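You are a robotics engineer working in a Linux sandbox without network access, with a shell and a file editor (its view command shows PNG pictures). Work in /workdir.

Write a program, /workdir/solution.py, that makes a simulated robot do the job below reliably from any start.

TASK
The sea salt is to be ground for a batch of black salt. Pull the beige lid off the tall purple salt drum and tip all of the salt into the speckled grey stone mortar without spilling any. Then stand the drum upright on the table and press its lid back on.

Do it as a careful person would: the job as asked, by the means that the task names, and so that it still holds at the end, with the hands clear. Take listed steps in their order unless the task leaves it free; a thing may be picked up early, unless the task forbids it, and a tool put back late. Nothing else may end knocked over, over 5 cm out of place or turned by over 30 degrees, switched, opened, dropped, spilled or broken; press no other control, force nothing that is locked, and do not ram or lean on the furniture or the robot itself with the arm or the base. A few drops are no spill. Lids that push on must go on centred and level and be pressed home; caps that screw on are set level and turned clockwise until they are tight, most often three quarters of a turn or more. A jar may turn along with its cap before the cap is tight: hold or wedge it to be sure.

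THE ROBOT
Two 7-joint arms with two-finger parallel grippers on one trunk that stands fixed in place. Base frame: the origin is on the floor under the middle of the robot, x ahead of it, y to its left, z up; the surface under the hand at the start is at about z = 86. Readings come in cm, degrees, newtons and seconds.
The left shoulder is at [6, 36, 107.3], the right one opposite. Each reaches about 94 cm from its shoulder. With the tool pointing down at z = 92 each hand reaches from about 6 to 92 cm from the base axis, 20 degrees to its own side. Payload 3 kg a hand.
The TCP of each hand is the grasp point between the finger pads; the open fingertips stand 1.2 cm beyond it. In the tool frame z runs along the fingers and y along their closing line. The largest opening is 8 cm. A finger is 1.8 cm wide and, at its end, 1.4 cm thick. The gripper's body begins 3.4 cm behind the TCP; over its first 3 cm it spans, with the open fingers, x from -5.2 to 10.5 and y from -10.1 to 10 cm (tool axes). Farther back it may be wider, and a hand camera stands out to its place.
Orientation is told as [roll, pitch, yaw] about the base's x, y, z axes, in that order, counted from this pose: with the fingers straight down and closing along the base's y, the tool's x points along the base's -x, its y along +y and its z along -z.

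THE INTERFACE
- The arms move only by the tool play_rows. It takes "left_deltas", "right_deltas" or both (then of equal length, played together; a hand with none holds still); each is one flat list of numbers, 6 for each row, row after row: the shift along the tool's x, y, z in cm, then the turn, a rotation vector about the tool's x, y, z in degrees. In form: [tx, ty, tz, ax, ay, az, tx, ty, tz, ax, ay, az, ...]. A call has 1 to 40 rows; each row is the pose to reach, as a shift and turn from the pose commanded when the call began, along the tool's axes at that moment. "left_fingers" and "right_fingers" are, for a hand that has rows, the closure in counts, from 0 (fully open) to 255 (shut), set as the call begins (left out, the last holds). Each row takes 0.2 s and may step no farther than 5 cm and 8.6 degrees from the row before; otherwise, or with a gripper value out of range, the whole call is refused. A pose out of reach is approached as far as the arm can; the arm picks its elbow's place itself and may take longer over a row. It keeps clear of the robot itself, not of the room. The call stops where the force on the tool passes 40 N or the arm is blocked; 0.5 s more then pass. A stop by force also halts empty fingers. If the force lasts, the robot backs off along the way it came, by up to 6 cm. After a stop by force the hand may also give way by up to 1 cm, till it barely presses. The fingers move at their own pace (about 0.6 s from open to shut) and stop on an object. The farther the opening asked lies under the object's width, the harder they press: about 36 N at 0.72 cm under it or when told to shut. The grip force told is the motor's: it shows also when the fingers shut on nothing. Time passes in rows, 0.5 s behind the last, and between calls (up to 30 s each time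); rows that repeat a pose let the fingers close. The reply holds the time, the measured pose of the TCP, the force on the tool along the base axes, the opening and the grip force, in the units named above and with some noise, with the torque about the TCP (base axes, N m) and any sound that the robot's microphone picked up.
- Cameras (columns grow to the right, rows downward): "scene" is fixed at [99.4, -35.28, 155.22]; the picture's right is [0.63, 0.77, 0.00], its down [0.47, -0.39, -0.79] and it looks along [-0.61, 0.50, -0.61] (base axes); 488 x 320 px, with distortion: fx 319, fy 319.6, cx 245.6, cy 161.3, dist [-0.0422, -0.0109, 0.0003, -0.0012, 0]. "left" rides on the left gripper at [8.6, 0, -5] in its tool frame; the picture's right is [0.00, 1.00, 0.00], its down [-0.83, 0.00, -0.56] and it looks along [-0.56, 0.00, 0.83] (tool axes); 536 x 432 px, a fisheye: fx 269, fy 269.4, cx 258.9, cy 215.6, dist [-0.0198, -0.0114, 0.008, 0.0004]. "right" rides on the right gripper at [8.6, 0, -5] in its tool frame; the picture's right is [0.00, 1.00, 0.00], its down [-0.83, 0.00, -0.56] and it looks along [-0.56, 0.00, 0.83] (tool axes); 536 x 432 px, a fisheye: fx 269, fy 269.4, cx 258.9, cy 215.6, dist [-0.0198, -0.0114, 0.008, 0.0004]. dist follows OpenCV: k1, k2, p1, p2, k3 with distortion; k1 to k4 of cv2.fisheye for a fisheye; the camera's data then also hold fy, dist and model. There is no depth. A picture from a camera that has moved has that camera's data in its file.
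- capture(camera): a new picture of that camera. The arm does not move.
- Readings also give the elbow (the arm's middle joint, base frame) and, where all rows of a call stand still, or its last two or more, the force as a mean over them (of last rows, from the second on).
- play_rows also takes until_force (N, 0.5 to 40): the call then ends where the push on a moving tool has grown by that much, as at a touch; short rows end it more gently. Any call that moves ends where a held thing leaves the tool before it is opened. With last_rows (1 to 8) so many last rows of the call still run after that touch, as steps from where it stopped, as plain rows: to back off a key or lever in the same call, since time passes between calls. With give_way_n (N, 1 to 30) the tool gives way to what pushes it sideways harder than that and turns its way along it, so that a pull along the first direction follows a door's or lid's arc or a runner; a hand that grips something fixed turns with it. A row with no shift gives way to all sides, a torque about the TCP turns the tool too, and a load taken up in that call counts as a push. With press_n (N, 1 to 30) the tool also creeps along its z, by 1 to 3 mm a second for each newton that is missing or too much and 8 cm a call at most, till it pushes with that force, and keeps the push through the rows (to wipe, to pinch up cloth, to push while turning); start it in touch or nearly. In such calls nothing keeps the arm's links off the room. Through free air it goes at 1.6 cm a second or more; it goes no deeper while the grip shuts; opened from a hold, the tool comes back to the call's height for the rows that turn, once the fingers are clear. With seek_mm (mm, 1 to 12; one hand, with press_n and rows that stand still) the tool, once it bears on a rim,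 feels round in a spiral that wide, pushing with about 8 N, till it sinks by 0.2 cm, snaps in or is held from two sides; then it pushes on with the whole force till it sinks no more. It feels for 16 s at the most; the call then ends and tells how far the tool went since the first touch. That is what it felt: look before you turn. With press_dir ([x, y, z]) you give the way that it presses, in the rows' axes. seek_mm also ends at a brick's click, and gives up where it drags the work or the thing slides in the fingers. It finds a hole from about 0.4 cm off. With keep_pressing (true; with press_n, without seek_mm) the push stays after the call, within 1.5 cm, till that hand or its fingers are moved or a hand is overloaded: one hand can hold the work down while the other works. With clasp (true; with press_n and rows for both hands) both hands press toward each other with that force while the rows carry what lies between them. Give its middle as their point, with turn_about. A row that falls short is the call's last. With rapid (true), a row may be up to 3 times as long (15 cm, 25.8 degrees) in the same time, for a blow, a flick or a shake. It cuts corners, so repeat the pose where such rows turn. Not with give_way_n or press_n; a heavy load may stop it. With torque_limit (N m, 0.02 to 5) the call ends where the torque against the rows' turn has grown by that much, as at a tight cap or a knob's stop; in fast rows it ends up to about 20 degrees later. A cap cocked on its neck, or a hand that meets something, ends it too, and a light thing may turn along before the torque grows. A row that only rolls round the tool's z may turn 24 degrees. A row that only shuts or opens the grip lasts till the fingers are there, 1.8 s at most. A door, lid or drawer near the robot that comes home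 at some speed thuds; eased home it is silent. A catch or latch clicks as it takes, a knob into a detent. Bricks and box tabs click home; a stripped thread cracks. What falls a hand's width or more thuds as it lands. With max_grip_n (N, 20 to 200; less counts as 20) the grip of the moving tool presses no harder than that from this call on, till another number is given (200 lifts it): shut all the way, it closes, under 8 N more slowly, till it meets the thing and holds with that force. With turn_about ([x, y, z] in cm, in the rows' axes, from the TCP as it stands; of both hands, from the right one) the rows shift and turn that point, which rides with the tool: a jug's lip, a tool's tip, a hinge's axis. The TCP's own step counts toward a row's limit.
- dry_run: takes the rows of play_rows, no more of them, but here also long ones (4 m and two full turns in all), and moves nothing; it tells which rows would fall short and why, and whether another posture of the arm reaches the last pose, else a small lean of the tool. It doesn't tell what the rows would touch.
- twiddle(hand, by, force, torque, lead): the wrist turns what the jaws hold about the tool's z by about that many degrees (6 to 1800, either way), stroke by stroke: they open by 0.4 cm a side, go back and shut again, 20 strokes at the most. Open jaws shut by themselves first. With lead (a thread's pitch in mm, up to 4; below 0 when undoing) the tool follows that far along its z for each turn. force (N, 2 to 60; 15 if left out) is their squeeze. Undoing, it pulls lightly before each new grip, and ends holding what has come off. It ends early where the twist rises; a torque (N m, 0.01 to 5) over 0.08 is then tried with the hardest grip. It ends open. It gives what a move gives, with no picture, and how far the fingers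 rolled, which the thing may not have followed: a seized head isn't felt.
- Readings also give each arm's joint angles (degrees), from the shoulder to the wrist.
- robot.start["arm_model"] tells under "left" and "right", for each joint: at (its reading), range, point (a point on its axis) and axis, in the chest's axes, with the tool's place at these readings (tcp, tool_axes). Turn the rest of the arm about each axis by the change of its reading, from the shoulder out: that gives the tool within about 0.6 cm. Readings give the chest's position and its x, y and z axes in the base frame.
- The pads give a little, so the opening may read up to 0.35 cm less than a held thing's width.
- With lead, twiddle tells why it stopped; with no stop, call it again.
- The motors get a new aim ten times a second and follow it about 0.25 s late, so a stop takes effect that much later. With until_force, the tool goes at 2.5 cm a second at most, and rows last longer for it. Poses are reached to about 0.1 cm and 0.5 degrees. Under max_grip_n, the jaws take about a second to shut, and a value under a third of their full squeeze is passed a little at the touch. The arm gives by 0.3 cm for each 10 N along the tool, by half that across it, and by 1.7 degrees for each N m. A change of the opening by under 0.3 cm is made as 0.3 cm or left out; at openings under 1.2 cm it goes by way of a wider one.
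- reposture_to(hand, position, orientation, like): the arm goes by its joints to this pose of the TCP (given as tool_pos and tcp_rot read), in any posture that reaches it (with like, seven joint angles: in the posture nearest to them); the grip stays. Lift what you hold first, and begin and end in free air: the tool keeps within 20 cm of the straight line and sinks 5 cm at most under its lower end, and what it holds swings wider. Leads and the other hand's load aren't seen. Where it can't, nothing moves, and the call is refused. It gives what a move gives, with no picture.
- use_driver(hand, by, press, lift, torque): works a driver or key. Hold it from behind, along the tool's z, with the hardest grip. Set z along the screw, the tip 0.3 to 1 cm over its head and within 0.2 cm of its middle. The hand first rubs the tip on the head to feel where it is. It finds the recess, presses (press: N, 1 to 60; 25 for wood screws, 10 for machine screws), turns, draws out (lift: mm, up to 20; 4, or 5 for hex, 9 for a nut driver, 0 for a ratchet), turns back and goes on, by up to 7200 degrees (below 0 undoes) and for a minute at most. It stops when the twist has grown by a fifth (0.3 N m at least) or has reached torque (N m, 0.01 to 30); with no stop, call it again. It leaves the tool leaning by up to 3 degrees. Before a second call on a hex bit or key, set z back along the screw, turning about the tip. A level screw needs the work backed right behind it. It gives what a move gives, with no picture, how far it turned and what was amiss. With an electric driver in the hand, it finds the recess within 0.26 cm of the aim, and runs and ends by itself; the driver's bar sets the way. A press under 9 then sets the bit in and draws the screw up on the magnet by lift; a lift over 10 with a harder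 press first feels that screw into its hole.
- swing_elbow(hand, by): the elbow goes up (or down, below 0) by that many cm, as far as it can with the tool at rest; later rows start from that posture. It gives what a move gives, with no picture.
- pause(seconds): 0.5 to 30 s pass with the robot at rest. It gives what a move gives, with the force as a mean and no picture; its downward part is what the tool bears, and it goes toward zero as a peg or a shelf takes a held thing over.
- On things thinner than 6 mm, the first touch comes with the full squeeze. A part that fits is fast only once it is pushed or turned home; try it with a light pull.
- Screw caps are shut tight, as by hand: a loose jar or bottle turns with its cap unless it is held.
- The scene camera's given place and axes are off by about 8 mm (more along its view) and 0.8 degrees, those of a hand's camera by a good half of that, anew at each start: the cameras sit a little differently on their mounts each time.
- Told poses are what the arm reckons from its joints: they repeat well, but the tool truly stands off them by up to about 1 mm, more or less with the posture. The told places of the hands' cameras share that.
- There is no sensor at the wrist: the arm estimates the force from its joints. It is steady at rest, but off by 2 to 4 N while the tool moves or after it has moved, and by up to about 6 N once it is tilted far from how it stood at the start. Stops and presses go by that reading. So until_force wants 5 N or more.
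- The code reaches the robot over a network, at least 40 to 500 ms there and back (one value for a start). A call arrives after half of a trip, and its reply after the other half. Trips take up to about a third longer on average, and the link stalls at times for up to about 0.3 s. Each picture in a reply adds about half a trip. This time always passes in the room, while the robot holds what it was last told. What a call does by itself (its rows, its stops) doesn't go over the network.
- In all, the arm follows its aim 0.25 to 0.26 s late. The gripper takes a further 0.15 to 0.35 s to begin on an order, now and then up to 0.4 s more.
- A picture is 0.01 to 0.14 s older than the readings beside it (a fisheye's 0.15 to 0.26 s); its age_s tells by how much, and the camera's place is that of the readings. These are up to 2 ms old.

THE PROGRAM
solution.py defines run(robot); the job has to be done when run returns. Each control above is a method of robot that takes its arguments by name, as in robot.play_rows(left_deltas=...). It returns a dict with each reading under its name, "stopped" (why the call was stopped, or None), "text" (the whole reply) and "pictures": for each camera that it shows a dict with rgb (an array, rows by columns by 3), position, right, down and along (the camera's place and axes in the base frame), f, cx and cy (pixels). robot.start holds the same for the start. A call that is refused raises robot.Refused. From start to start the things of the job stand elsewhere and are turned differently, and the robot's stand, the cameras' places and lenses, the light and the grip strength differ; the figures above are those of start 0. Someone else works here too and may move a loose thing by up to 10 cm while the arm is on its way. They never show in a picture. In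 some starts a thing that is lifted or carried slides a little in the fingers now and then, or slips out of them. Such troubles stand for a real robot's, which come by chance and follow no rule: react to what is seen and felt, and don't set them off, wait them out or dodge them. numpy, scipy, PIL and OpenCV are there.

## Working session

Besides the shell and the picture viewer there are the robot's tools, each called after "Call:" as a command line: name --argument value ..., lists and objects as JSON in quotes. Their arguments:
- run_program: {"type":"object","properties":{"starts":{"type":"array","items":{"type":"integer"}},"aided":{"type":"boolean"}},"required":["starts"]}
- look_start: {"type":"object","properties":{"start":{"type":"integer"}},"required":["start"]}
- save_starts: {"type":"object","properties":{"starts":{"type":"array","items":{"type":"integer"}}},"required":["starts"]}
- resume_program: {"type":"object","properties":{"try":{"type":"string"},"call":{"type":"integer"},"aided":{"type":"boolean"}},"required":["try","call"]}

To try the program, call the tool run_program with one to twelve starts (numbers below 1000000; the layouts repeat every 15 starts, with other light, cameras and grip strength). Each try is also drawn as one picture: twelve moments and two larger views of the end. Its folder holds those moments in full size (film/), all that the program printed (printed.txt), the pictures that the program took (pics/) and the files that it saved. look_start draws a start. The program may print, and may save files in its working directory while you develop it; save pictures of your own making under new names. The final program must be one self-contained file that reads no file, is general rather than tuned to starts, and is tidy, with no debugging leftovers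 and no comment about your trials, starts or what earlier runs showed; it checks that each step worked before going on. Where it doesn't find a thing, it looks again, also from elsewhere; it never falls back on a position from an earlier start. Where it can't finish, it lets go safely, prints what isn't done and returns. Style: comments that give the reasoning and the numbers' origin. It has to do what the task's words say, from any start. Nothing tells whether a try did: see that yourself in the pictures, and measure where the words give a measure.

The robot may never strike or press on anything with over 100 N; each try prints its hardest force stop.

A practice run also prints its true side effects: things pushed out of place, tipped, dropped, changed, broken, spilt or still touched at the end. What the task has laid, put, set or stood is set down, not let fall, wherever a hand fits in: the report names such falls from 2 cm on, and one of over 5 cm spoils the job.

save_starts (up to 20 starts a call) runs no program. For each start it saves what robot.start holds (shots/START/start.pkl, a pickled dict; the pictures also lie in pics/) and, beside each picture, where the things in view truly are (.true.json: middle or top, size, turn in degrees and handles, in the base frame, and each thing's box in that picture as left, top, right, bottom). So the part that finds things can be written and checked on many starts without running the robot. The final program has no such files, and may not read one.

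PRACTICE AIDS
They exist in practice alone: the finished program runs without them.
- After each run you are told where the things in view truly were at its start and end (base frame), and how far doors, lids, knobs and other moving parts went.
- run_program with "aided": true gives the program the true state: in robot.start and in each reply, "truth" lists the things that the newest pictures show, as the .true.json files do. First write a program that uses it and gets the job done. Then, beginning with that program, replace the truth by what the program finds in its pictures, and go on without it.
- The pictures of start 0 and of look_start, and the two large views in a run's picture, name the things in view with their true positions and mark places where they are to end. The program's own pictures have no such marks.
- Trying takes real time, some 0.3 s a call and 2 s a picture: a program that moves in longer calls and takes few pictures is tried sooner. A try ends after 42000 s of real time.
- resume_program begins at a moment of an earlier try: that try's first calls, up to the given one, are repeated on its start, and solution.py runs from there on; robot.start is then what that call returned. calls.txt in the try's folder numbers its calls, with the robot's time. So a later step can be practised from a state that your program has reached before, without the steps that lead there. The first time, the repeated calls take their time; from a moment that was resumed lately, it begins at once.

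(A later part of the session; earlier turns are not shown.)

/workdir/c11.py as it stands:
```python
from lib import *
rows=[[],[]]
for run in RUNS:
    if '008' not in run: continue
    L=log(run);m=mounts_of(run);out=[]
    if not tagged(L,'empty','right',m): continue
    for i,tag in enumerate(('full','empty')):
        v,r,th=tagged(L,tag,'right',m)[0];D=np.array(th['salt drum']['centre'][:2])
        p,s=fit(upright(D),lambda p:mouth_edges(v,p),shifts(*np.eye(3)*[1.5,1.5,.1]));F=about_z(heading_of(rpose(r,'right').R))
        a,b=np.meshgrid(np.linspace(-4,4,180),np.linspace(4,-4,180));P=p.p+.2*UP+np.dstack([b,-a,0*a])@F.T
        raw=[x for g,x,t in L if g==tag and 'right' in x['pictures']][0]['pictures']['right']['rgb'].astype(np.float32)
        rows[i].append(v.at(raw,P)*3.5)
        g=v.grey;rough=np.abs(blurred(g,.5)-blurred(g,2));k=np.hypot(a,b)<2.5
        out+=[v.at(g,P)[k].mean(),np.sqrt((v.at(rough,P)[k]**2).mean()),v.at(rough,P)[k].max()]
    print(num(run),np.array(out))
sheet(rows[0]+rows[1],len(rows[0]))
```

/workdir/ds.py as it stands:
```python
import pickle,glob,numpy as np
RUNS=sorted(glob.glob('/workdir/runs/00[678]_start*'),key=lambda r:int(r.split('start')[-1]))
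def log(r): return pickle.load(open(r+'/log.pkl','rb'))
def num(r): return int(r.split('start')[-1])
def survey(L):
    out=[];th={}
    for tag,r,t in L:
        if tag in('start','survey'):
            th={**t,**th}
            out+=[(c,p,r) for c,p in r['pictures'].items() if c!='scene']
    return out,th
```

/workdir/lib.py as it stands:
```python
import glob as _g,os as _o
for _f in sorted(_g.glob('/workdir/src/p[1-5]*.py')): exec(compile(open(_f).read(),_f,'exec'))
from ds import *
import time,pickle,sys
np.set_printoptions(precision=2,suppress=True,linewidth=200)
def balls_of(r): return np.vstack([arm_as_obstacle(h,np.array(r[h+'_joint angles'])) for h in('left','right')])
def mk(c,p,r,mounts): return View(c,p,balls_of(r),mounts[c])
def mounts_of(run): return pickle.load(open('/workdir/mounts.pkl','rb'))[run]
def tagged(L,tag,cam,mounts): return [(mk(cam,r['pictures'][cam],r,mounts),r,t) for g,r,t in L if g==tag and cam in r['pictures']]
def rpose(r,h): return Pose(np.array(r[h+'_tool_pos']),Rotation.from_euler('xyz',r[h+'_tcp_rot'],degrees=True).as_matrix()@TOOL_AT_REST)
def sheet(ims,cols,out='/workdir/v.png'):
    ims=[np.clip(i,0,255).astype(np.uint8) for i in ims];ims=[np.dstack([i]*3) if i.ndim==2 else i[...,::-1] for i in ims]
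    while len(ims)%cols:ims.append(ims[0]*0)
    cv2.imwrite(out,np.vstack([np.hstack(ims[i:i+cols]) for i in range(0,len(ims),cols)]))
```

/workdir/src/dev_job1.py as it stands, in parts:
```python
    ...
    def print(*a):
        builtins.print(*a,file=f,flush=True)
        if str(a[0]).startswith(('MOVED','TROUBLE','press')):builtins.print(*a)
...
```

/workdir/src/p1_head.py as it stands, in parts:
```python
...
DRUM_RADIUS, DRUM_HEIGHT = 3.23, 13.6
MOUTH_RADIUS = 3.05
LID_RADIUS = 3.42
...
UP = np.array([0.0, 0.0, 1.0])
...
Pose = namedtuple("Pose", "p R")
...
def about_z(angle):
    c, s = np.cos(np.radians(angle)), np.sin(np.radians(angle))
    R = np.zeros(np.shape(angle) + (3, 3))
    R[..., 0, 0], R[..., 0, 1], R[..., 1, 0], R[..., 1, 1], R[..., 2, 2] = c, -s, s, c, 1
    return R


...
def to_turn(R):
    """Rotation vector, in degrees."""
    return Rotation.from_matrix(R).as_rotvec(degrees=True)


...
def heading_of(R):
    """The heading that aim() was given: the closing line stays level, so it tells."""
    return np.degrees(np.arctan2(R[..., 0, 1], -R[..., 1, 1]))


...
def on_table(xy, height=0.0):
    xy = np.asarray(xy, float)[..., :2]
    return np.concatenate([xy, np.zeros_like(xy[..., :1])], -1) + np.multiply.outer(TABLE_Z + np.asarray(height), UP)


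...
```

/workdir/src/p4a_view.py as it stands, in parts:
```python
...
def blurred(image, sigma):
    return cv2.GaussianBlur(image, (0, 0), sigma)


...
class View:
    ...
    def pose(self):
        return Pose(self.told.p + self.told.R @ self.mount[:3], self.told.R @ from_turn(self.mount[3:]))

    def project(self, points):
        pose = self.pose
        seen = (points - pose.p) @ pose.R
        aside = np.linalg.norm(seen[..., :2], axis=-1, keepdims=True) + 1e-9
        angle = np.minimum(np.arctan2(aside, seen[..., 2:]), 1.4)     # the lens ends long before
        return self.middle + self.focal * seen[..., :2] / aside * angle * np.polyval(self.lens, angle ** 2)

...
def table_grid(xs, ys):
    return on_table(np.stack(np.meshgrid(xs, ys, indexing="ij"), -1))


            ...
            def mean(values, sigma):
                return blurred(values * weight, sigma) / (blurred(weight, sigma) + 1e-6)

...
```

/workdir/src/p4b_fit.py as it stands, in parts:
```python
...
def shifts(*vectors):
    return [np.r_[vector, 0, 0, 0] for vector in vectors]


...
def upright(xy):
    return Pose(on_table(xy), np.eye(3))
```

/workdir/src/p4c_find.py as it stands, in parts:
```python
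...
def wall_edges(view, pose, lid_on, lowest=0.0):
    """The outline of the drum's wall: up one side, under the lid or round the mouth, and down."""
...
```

View /workdir/runs/008_start15/film.png

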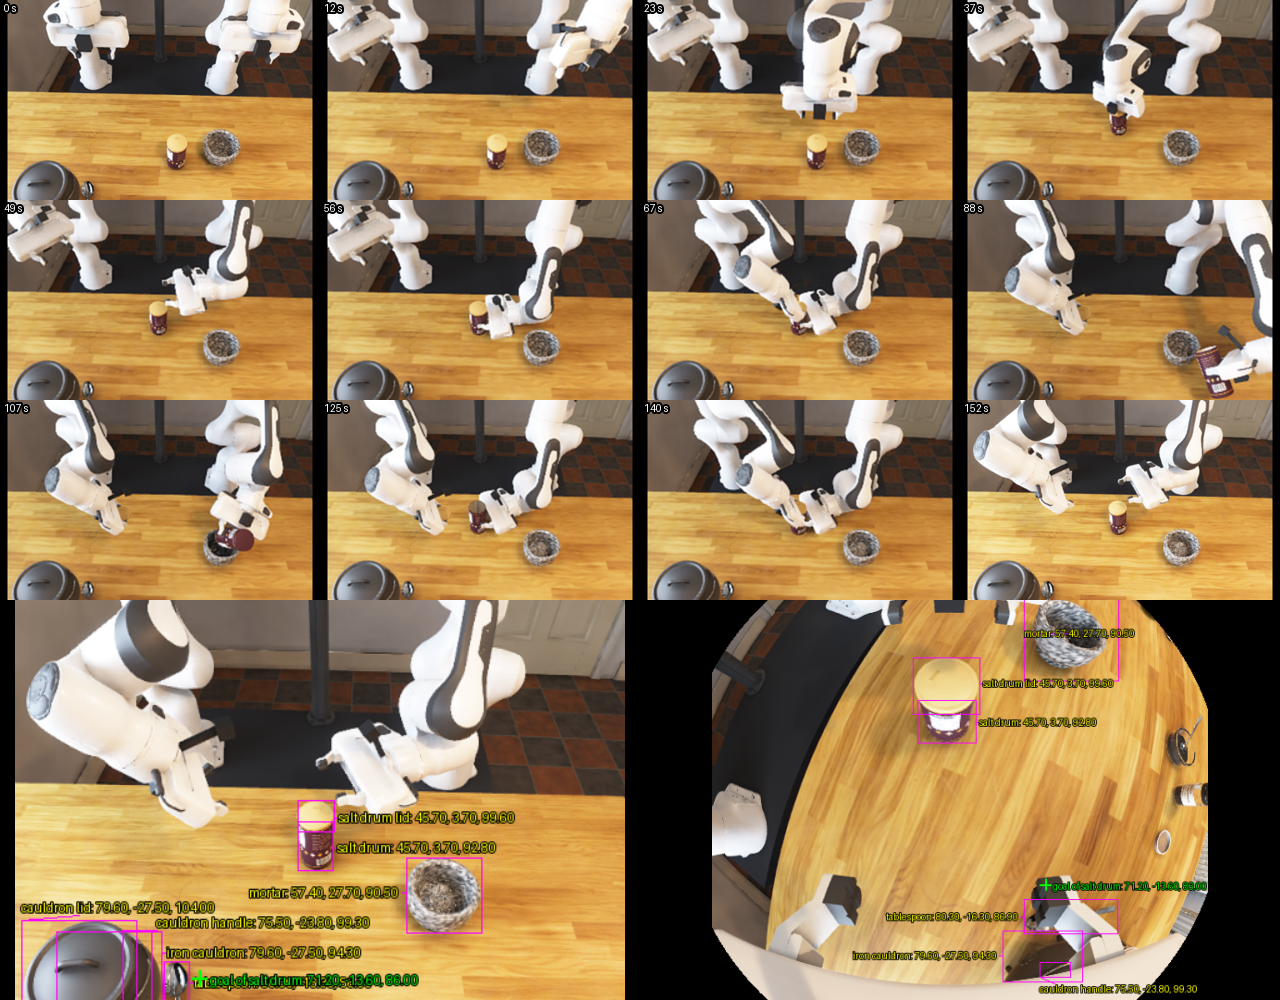

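```bash
cd /workdir && cat runs/007_start8/detail.txt runs/007_start8/printed.txt | cut -c1-260; cat > c13.py <<'E'
from lib import *
for run in RUNS:
    L=log(run);r=L[0][1];th=survey(L)[1]
    print(num(run),np.array(r['left_tool_pos']),np.array(r['right_tool_pos']),[ (k,v.get('size'),v.get('count'),v.get('foot_top_z')) for k,v in th.items() if 'salt' in k and 'drum' not in k][:2])
E
python3 c13.py
```

```text
grasp left -100.0 True [-22.8  47.3  39.1  82.   64.2  79.2  61.4]
  got [-22.5  47.1  38.7  81.9  64.3  79.5  61.4]
gripped t 24.4 salt drum [72.9, 6.7, 92.8] in hand [-1.2  0.   0.5] tilt 0 gap 6.36 31.9 
carry Carry(merit=np.float64(0.9425), which=np.int64(0), place=array([52., 34.]), heading=np.float64(-65.0), lift=np.float64(11.5))
carried t 30.2 salt drum [52.1, 33.9, 104.3] in hand [-1.2 -0.1  0.6] tilt 0 gap 6.29 29.8 
  down [-0. -0.  0.]
stood t 33.6 salt drum [52.1, 33.8, 92.8] in hand [-1.2 -0.   0.7] tilt 0 gap 6.29 29.4 
lid gripped t 44.9 salt drum lid [52.1, 33.8, 99.6] in hand [-0.2  0.   0.2] tilt 0 gap 6.91 32.1 
lid off t 47.6 salt drum lid [52.1, 33.8, 102.0] in hand [-0.5 -0.   0.6] tilt 2 gap 6.84 30.0 heard: pop
lid off t 47.6 salt drum [52.1, 33.9, 92.8] in hand [-1.2 -0.1  0.6] tilt 0 gap 6.29 30.3 
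TROUBLE the right hand's move ended early: stopped in row 5 (right hand): the held thing left the tool; the commanded pose is now the measured one t 51.5 [51.76, 34.4, 94.02] [58.84, 19.33, 114.89] heard: thud
{'name': 'salt drum', 'centre': [52.1, 33.9, 92.8], 'size': [6.6, 6.6, 13.6], 'yaw': 92.0, 'tilt': 0, 'foot_top_z': [86.0, 99.6]} {'name': 'salt drum lid', 'centre': [59.1, 18.8, 95.3], 'size': [7.1, 6.9, 0.7], 'yaw': 88.0, 'tilt': 0, 'foot_top_z': [95.0, 95.7
SLID lid off salt drum lid [-0.3 -0.   0.5] 2
TROUBLE the right hand's move ended early: stopped in row 5 (right hand): the held thing left the tool; the commanded pose is now the measured one t 51.5 [51.76, 34.4, 94.02] [58.84, 19.33, 114.89] heard: thud
0 [ 53.55  33.68 127.48] [ 55.7  -12.77 126.85] []
1 [ 57.78  30.99 131.57] [ 45.77 -16.02 129.17] []
2 [ 56.56  25.9  128.27] [ 58.72 -25.27 123.33] []
3 [ 54.76  27.48 130.33] [ 61.77 -27.49 129.68] []
4 [ 51.92  26.75 130.9 ] [ 58.62 -17.71 129.49] []
5 [ 48.58  27.73 130.36] [ 52.11 -11.34 130.69] []
6 [ 46.04  15.33 129.31] [ 54.29 -25.68 125.14] []
7 [ 59.65  24.98 122.56] [ 57.53 -20.57 126.93] []
8 [ 44.52  30.44 132.83] [ 62.37 -24.98 123.85] []
10 [ 52.81  19.2  124.36] [ 50.84 -29.85 124.5 ] []
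11 [ 51.23  31.24 123.29] [ 59.7  -18.25 125.57] []
12 [ 51.66  22.28 129.68] [ 60.63 -27.64 125.61] []
13 [ 52.96  30.58 132.47] [ 47.37 -10.46 123.6 ] []
14 [ 51.8   24.62 132.39] [ 45.23 -17.54 130.62] []
15 [ 49.59  31.36 127.24] [ 52.7  -12.47 129.36] []
16 [ 47.35  24.87 123.4 ] [ 62.08 -14.81 124.6 ] []
17 [ 47.07  26.33 122.67] [ 53.63 -21.23 122.71] []
18 [ 55.53  29.08 132.83] [ 45.75 -16.12 131.75] []
19 [ 53.52  35.03 132.12] [ 47.44 -10.1  123.19] []
20 [ 46.97  26.71 128.5 ] [ 48.18 -19.59 131.47] []
21 [ 54.94  30.47 127.03] [ 55.39 -26.06 124.76] []
22 [ 48.01  30.16 126.04] [ 44.25 -19.88 132.98] []
23 [ 55.75  24.66 126.08] [ 58.   -20.98 125.25] []
24 [ 55.87  37.48 131.65] [ 55.91 -14.33 129.79] []
27 [ 53.6   24.62 124.8 ] [ 48.6  -20.33 131.8 ] []
29 [ 54.7   30.95 122.54] [ 59.99 -17.62 127.65] []
```

```bash
cd /workdir && python3 c11.py; grep -h SLID runs/00[678]*/printed.txt
```

```text
15 [29.92  4.16 21.51 26.5   0.6   2.19]
17 [28.89  4.37 25.65 24.47  1.93 12.77]
18 [31.23  4.79 32.35 32.54  1.59 10.28]
19 [32.63  4.29 24.72 30.42  0.48  5.18]
20 [28.62  4.26 20.55 25.48  0.72  5.32]
22 [30.83  4.04 19.65 23.69  0.52  2.47]
23 [33.91  5.23 32.55 26.53  0.58  2.35]
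24 [33.23  4.29 23.14 31.56  0.59  9.67]
27 [44.83  5.18 27.8  48.55  1.08  5.16]
29 [33.43  4.66 40.85 31.68  0.5   1.96]
SLID pour look salt drum [0.1 0.1 0.3] 60
SLID stood salt drum [-0.3  0.1  0.1] 0
SLID back salt drum [-0.5  0.1  0. ] 0
SLID back salt drum [0.  0.1 0.2] 0
SLID lid over salt drum lid [-0.3  0.   0.4] 0
SLID lid off salt drum lid [-0.3 -0.   0.5] 2
SLID back salt drum [-0.7  0.1  0.4] 0
SLID stood salt drum [-0.6  0.  -0.1] 0
SLID pour look salt drum [-0.2  0.1  0. ] 60
SLID back salt drum [ 0.1 -0.1 -0.2] 0
SLID pour look salt drum [-0.4  0.   0. ] 60
SLID back salt drum [-0.1 -0.1 -0.2] 1
SLID lid over salt drum lid [ 0.2 -0.   0.1] 1
```

View /workdir/v.png

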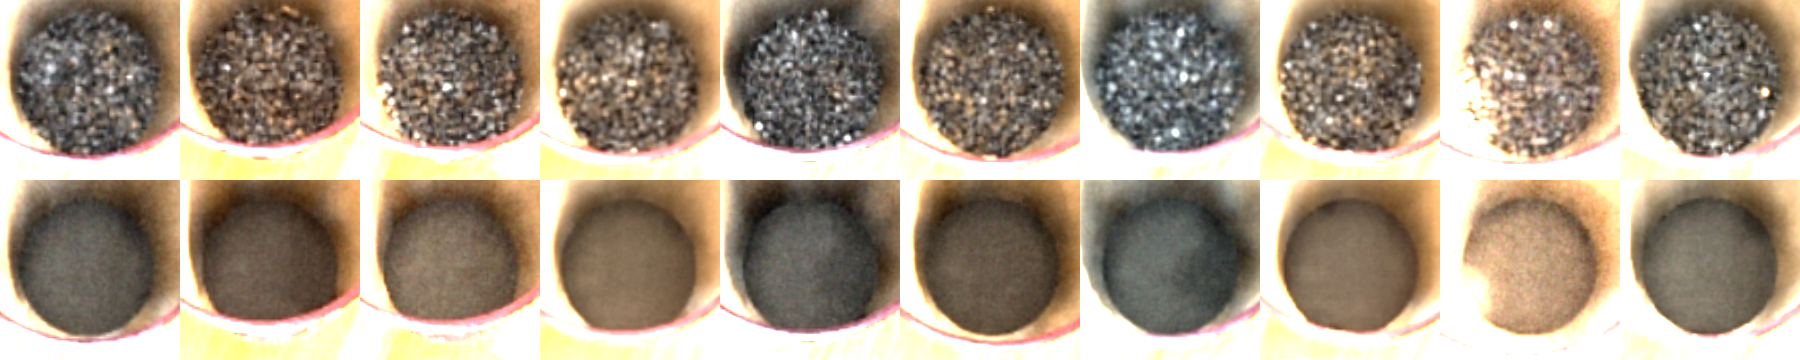

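```bash
cd /workdir && cat > src/p4d_hand.py <<'E'
def held(tool, grip):
    """Where a thing is that sits like this in the hand."""
    return Pose(tool.p + tool.R @ grip.p, tool.R @ grip.R)


def in_hand(tool, thing):
    return Pose(tool.R.T @ (thing.p - tool.p), tool.R.T @ thing.R)


def measure_grip(view, tool, grip, lid_on):
    """How the drum sits in the hand now, and how clear that is.

    Between flat pads it can slide along them and turn about the closing line, no more.
    """
    x, y, z = tool.R.T
    drum = held(tool, grip)
    turn = np.r_[np.cross(np.radians(10) * y, drum.p - tool.p), 10 * y]
    drum, clear = fit(drum, lambda pose: wall_edges(view, pose, lid_on, lowest=7.0), shifts(x, 0.3 * y, z) + [turn])
    grip = in_hand(tool, drum)
    return Pose(grip.p * [1, 0, 1], grip.R), clear       # what shows along y is the camera's error


def lid_edges(view, pose):
    """The lid's outline from above; it is the colour of the table, only a little paler."""
    return [Edge(view, 3 * np.log(view.rgb + 20), arc(pose, LID_RADIUS, 0.2))]


def measure_lid(view, tool, grip):
    """The same for the lid, whose pose is that of its rim's middle."""
    freedoms = shifts(*np.diag([0.6, 0.6, 1.0]) @ about_z(heading_of(tool.R)).T) + [np.r_[0, 0, 0, 10 * tool.R[:, 1]]]
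    lid, clear = fit(held(tool, grip), lambda pose: lid_edges(view, pose), freedoms)
    return in_hand(tool, lid), clear


def mouth_edges(view, pose):
    return [Edge(view, view.purple, arc(pose, MOUTH_RADIUS, DRUM_HEIGHT)[::-1])]


def salt_share(view, drum):
    """The share of the drum's bottom, as far as its mouth shows it, that has grains on it.

    Grains stand out from their surroundings by 15 % or so, the bare bottom's noise by 2 %.
    """
    bottom = table_grid(*[np.arange(-2.6, 2.6, 0.05)] * 2) - on_table((0, 0))
    bottom = drum.p + 0.2 * UP + bottom[np.linalg.norm(bottom, axis=-1) < 2.6]
    sight = view.pose.p - bottom
    at_mouth = bottom + sight * (DRUM_HEIGHT - 0.2) / sight[:, 2:] - drum.p
    bottom = bottom[np.linalg.norm(at_mouth[:, :2], axis=-1) < MOUTH_RADIUS - 0.3]
    around = blurred(view.grey, 2.0)
    return np.mean(view.at(np.abs(blurred(view.grey, 0.5) - around) / np.maximum(around, 30), bottom) > 0.1)


E
cat > c14.py <<'E'
from lib import *
S={}
def add(k,n,*v): S.setdefault(k,[]).append(np.r_[n,np.hstack(v)])
for run in RUNS:
    L=log(run);m=mounts_of(run);n=num(run)
    for tag in('lid_gripped','lid_off','full','lid_away','empty','lid_back'):
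        for v,r,th in tagged(L,tag,'right',m):
            if 'salt drum lid' not in th: continue
            T=rpose(r,'right');Ld=np.array(th['salt drum lid']['centre']);F=about_z(heading_of(T.R))
            g,c=measure_lid(v,T,in_hand(T,Pose(T.p+.3*T.R[:,2]+.45*UP,np.eye(3))));q=held(T,g)
            add(tag,n,F.T@(q.p-Ld),to_turn(q.R)@T.R[:,1],th['salt drum lid']['tilt'],c)
            if tag in('full','empty'):
                D=np.array(th['salt drum']['centre'][:2]);p,s=fit(upright(D+[.5,.5]),lambda p:mouth_edges(v,p),shifts(*np.eye(3)*[1.5,1.5,.5]))
                add(tag+' rel',n,F.T@((p.p-q.p)-(on_table(D)-Ld)),s,100*salt_share(v,p))
for k,a in S.items():
    a=np.array(a);print(k,len(a));print('   mean',a[:,1:].mean(0),'sd',a[:,1:].std(0));print('   min ',a[:,1:].min(0),a[a[:,1:].argmin(0),0].astype(int),'max',a[:,1:].max(0),a[a[:,1:].argmax(0),0].astype(int))
E
python3 c14.py
```

```text
lid_gripped 23
   mean [-0.06  0.11 -0.01 -0.78  0.    0.93] sd [0.1  0.15 0.19 1.55 0.   0.03]
   min  [-0.2  -0.17 -0.45 -3.77  0.    0.85] [18 10 22  8  0  6] max [0.17 0.65 0.47 2.38 0.   0.99] [22 22 27  1  0 16]
lid_off 23
   mean [-0.05  0.11 -0.02 -1.6   0.09  0.93] sd [0.1  0.16 0.21 1.55 0.41 0.04]
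   min  [-0.2  -0.16 -0.49 -5.7   0.    0.84] [10 10 22 11  0 23] max [0.16 0.64 0.51 1.46 2.   0.99] [20 22 27  6  8 16]
full 23
   mean [-0.1   0.09  0.02  0.53  0.13  0.89] sd [0.09 0.16 0.2  1.13 0.45 0.07]
   min  [-0.23 -0.22 -0.34 -2.31  0.    0.67] [18 10 22 23  0  6] max [0.07 0.64 0.46 2.2  2.   0.97] [22 22 19  1  8  3]
full rel 23
   mean [ 0.09 -0.   -0.    0.82 40.85] sd [0.07 0.06 0.11 0.09 8.24]
   min  [-0.03 -0.13 -0.35  0.61 17.98] [19  6  8  6 14] max [ 0.22  0.08  0.15  0.93 51.58] [24 24 23 18 11]
lid_away 22
   mean [-0.08  0.1   0.02  0.2   0.05  0.88] sd [0.1  0.15 0.21 1.73 0.21 0.06]
   min  [-0.24 -0.17 -0.32 -2.9   0.    0.75] [18 10 22 11  0 23] max [0.08 0.61 0.52 4.27 1.   0.96] [20 22 19  0  3  3]
empty 21
   mean [-0.09  0.08  0.02  0.78  0.71  0.88] sd [0.11 0.16 0.19 1.52 2.25 0.07]
   min  [-0.26 -0.2  -0.27 -2.63  0.    0.68] [18 10 13 23  0  6] max [0.1  0.65 0.46 4.68 9.   0.97] [13 22 27 13 13 17]
empty rel 21
   mean [0.1  0.   0.06 0.81 0.02] sd [0.23 0.06 0.08 0.1  0.05]
   min  [-0.05 -0.09 -0.12  0.58  0.  ] [ 5 22  3  4  0] max [1.07 0.1  0.17 0.92 0.25] [ 4  0  4 18 22]
lid_back 21
   mean [-0.04  0.09  0.   -0.93  0.81  0.93] sd [0.09 0.17 0.23 2.38 2.24 0.04]
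   min  [-0.21 -0.19 -0.46 -6.8   0.    0.85] [18 10 22  5  0  6] max [0.16 0.65 0.48 4.73 9.   0.98] [22 22 27 13 13 13]
```

```bash
cd /workdir && cat runs/007_start13/detail.txt | cut -c1-200; python3 - <<'E'
from lib import *
ims=[]
for run in RUNS:
    if num(run) not in(13,14):continue
    L=log(run);m=mounts_of(run)
    for tag in('lid_away','empty','lid_back'):
        for v,r,th in tagged(L,tag,'right',m):
            T=rpose(r,'right');g,c=measure_lid(v,T,in_hand(T,Pose(T.p+.3*T.R[:,2]+.45*UP,np.eye(3))));q=held(T,g);im=v.rgb.copy()
            for u in v.project(lid_edges(v,q)[0].points):cv2.circle(im,(int(u[0]+.5),int(u[1]+.5)),1,(0,255,0),-1)
            print(num(run),tag,to_turn(q.R)@T.R[:,1],th['salt drum lid'],c);ims.append(cv2.resize(im[60:400,100:420],None,fx=1.5,fy=1.5))
sheet(ims,3)
E
```

```text
grasp left -55.0 True [-36.3  58.5  64.2  82.9  73.7  27.7  49.3]
  got [-36.7  59.1  65.   82.9  72.8  27.3  49.3]
gripped t 28.2 salt drum [88.4, 15.8, 92.8] in hand [-1.2 -0.   0.5] tilt 0 gap 6.32 43.8 
carry Carry(merit=np.float64(0.9425), which=np.int64(0), place=array([52., 31.]), heading=np.float64(-65.0), lift=np.float64(11.5))
carried t 34.8 salt drum [52.0, 31.0, 104.3] in hand [-1.1 -0.   0.5] tilt 0 gap 6.32 43.5 
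  down [ 0.  -0.1  0. ]
stood t 39.2 salt drum [52.1, 31.0, 92.8] in hand [-1.2 -0.1  0.4] tilt 0 gap 6.32 43.7 
lid gripped t 51.5 salt drum lid [52.0, 31.0, 99.6] in hand [-0.  -0.   0.3] tilt 0 gap 6.94 44.5 
lid off t 54.8 salt drum lid [52.0, 30.9, 102.5] in hand [-0.1 -0.   0.4] tilt 0 gap 6.94 44.1 heard: pop
lid off t 54.8 salt drum [52.0, 31.0, 92.8] in hand [-1.2  0.   0.4] tilt 0 gap 6.32 43.1 
lid away t 60.2 salt drum lid [58.8, 16.4, 114.6] in hand [-0.1  0.   0.3] tilt 0 gap 6.94 43.8 
pour -inf -110.0 -45.0
pour look t 67.4 salt drum [75.1, 27.6, 102.7] in hand [-1.2 -0.1  0.5] tilt 60 gap 6.32 43.1 
poured t 86.6 salt drum [64.6, 22.7, 103.9] in hand [-1.2 -0.   0.5] tilt 139 gap 6.29 41.7 
back t 97.4 salt drum [52.1, 31.1, 104.5] in hand [-1.1 -0.1  0.5] tilt 1 gap 6.29 42.6 
  down [-0.1  0.   0. ]
stood t 101.7 salt drum [51.9, 31.1, 92.8] in hand [-1.2 -0.1  0.4] tilt 1 gap 6.29 41.9 
lid over t 106.4 salt drum lid [52.0, 30.9, 101.0] in hand [-0.1 -0.   0.3] tilt 9 gap 6.94 43.9 
press [-5.4  0.7 13.1] [-0.   0.1  0.1] heard: snap
end {'name': 'salt drum', 'centre': [51.8, 31.1, 92.8], 'size': [6.6, 6.6, 13.6], 'yaw': 147.0, 'tilt': 0, 'foot_top_z': [86.0, 99.6]} {'name': 'salt drum lid', 'centre': [51.8, 31.1, 99.6], 'size': [
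13 lid_away -0.4335829541173977 {'name': 'salt drum lid', 'centre': [58.8, 16.4, 114.6], 'size': [7.1, 6.9, 0.7], 'yaw': 147.0, 'tilt': 0, 'foot_top_z': [114.2, 114.9]} 0.9293526
13 empty 4.6839508311105735 {'name': 'salt drum lid', 'centre': [56.3, 21.8, 102.5], 'size': [7.1, 6.9, 0.7], 'yaw': 147.0, 'tilt': 9, 'foot_top_z': [101.4, 103.6]} 0.95550984
13 lid_back 4.730201442891854 {'name': 'salt drum lid', 'centre': [52.0, 30.9, 101.0], 'size': [7.1, 6.9, 0.7], 'yaw': 147.0, 'tilt': 9, 'foot_top_z': [99.9, 102.1]} 0.9807179
14 lid_away -0.16308624317434586 {'name': 'salt drum lid', 'centre': [70.1, -15.8, 114.6], 'size': [7.1, 6.9, 0.7], 'yaw': -34.0, 'tilt': 0, 'foot_top_z': [114.2, 114.9]} 0.85260946
14 empty 1.7217362577672437 {'name': 'salt drum lid', 'centre': [67.6, -10.3, 102.6], 'size': [7.1, 6.9, 0.7], 'yaw': -35.0, 'tilt': 0, 'foot_top_z': [102.3, 103.0]} 0.8516813
14 lid_back 1.4331296852864395 {'name': 'salt drum lid', 'centre': [63.3, -1.2, 101.2], 'size': [7.1, 6.9, 0.7], 'yaw': -38.0, 'tilt': 1, 'foot_top_z': [100.8, 101.6]} 0.94646794
```

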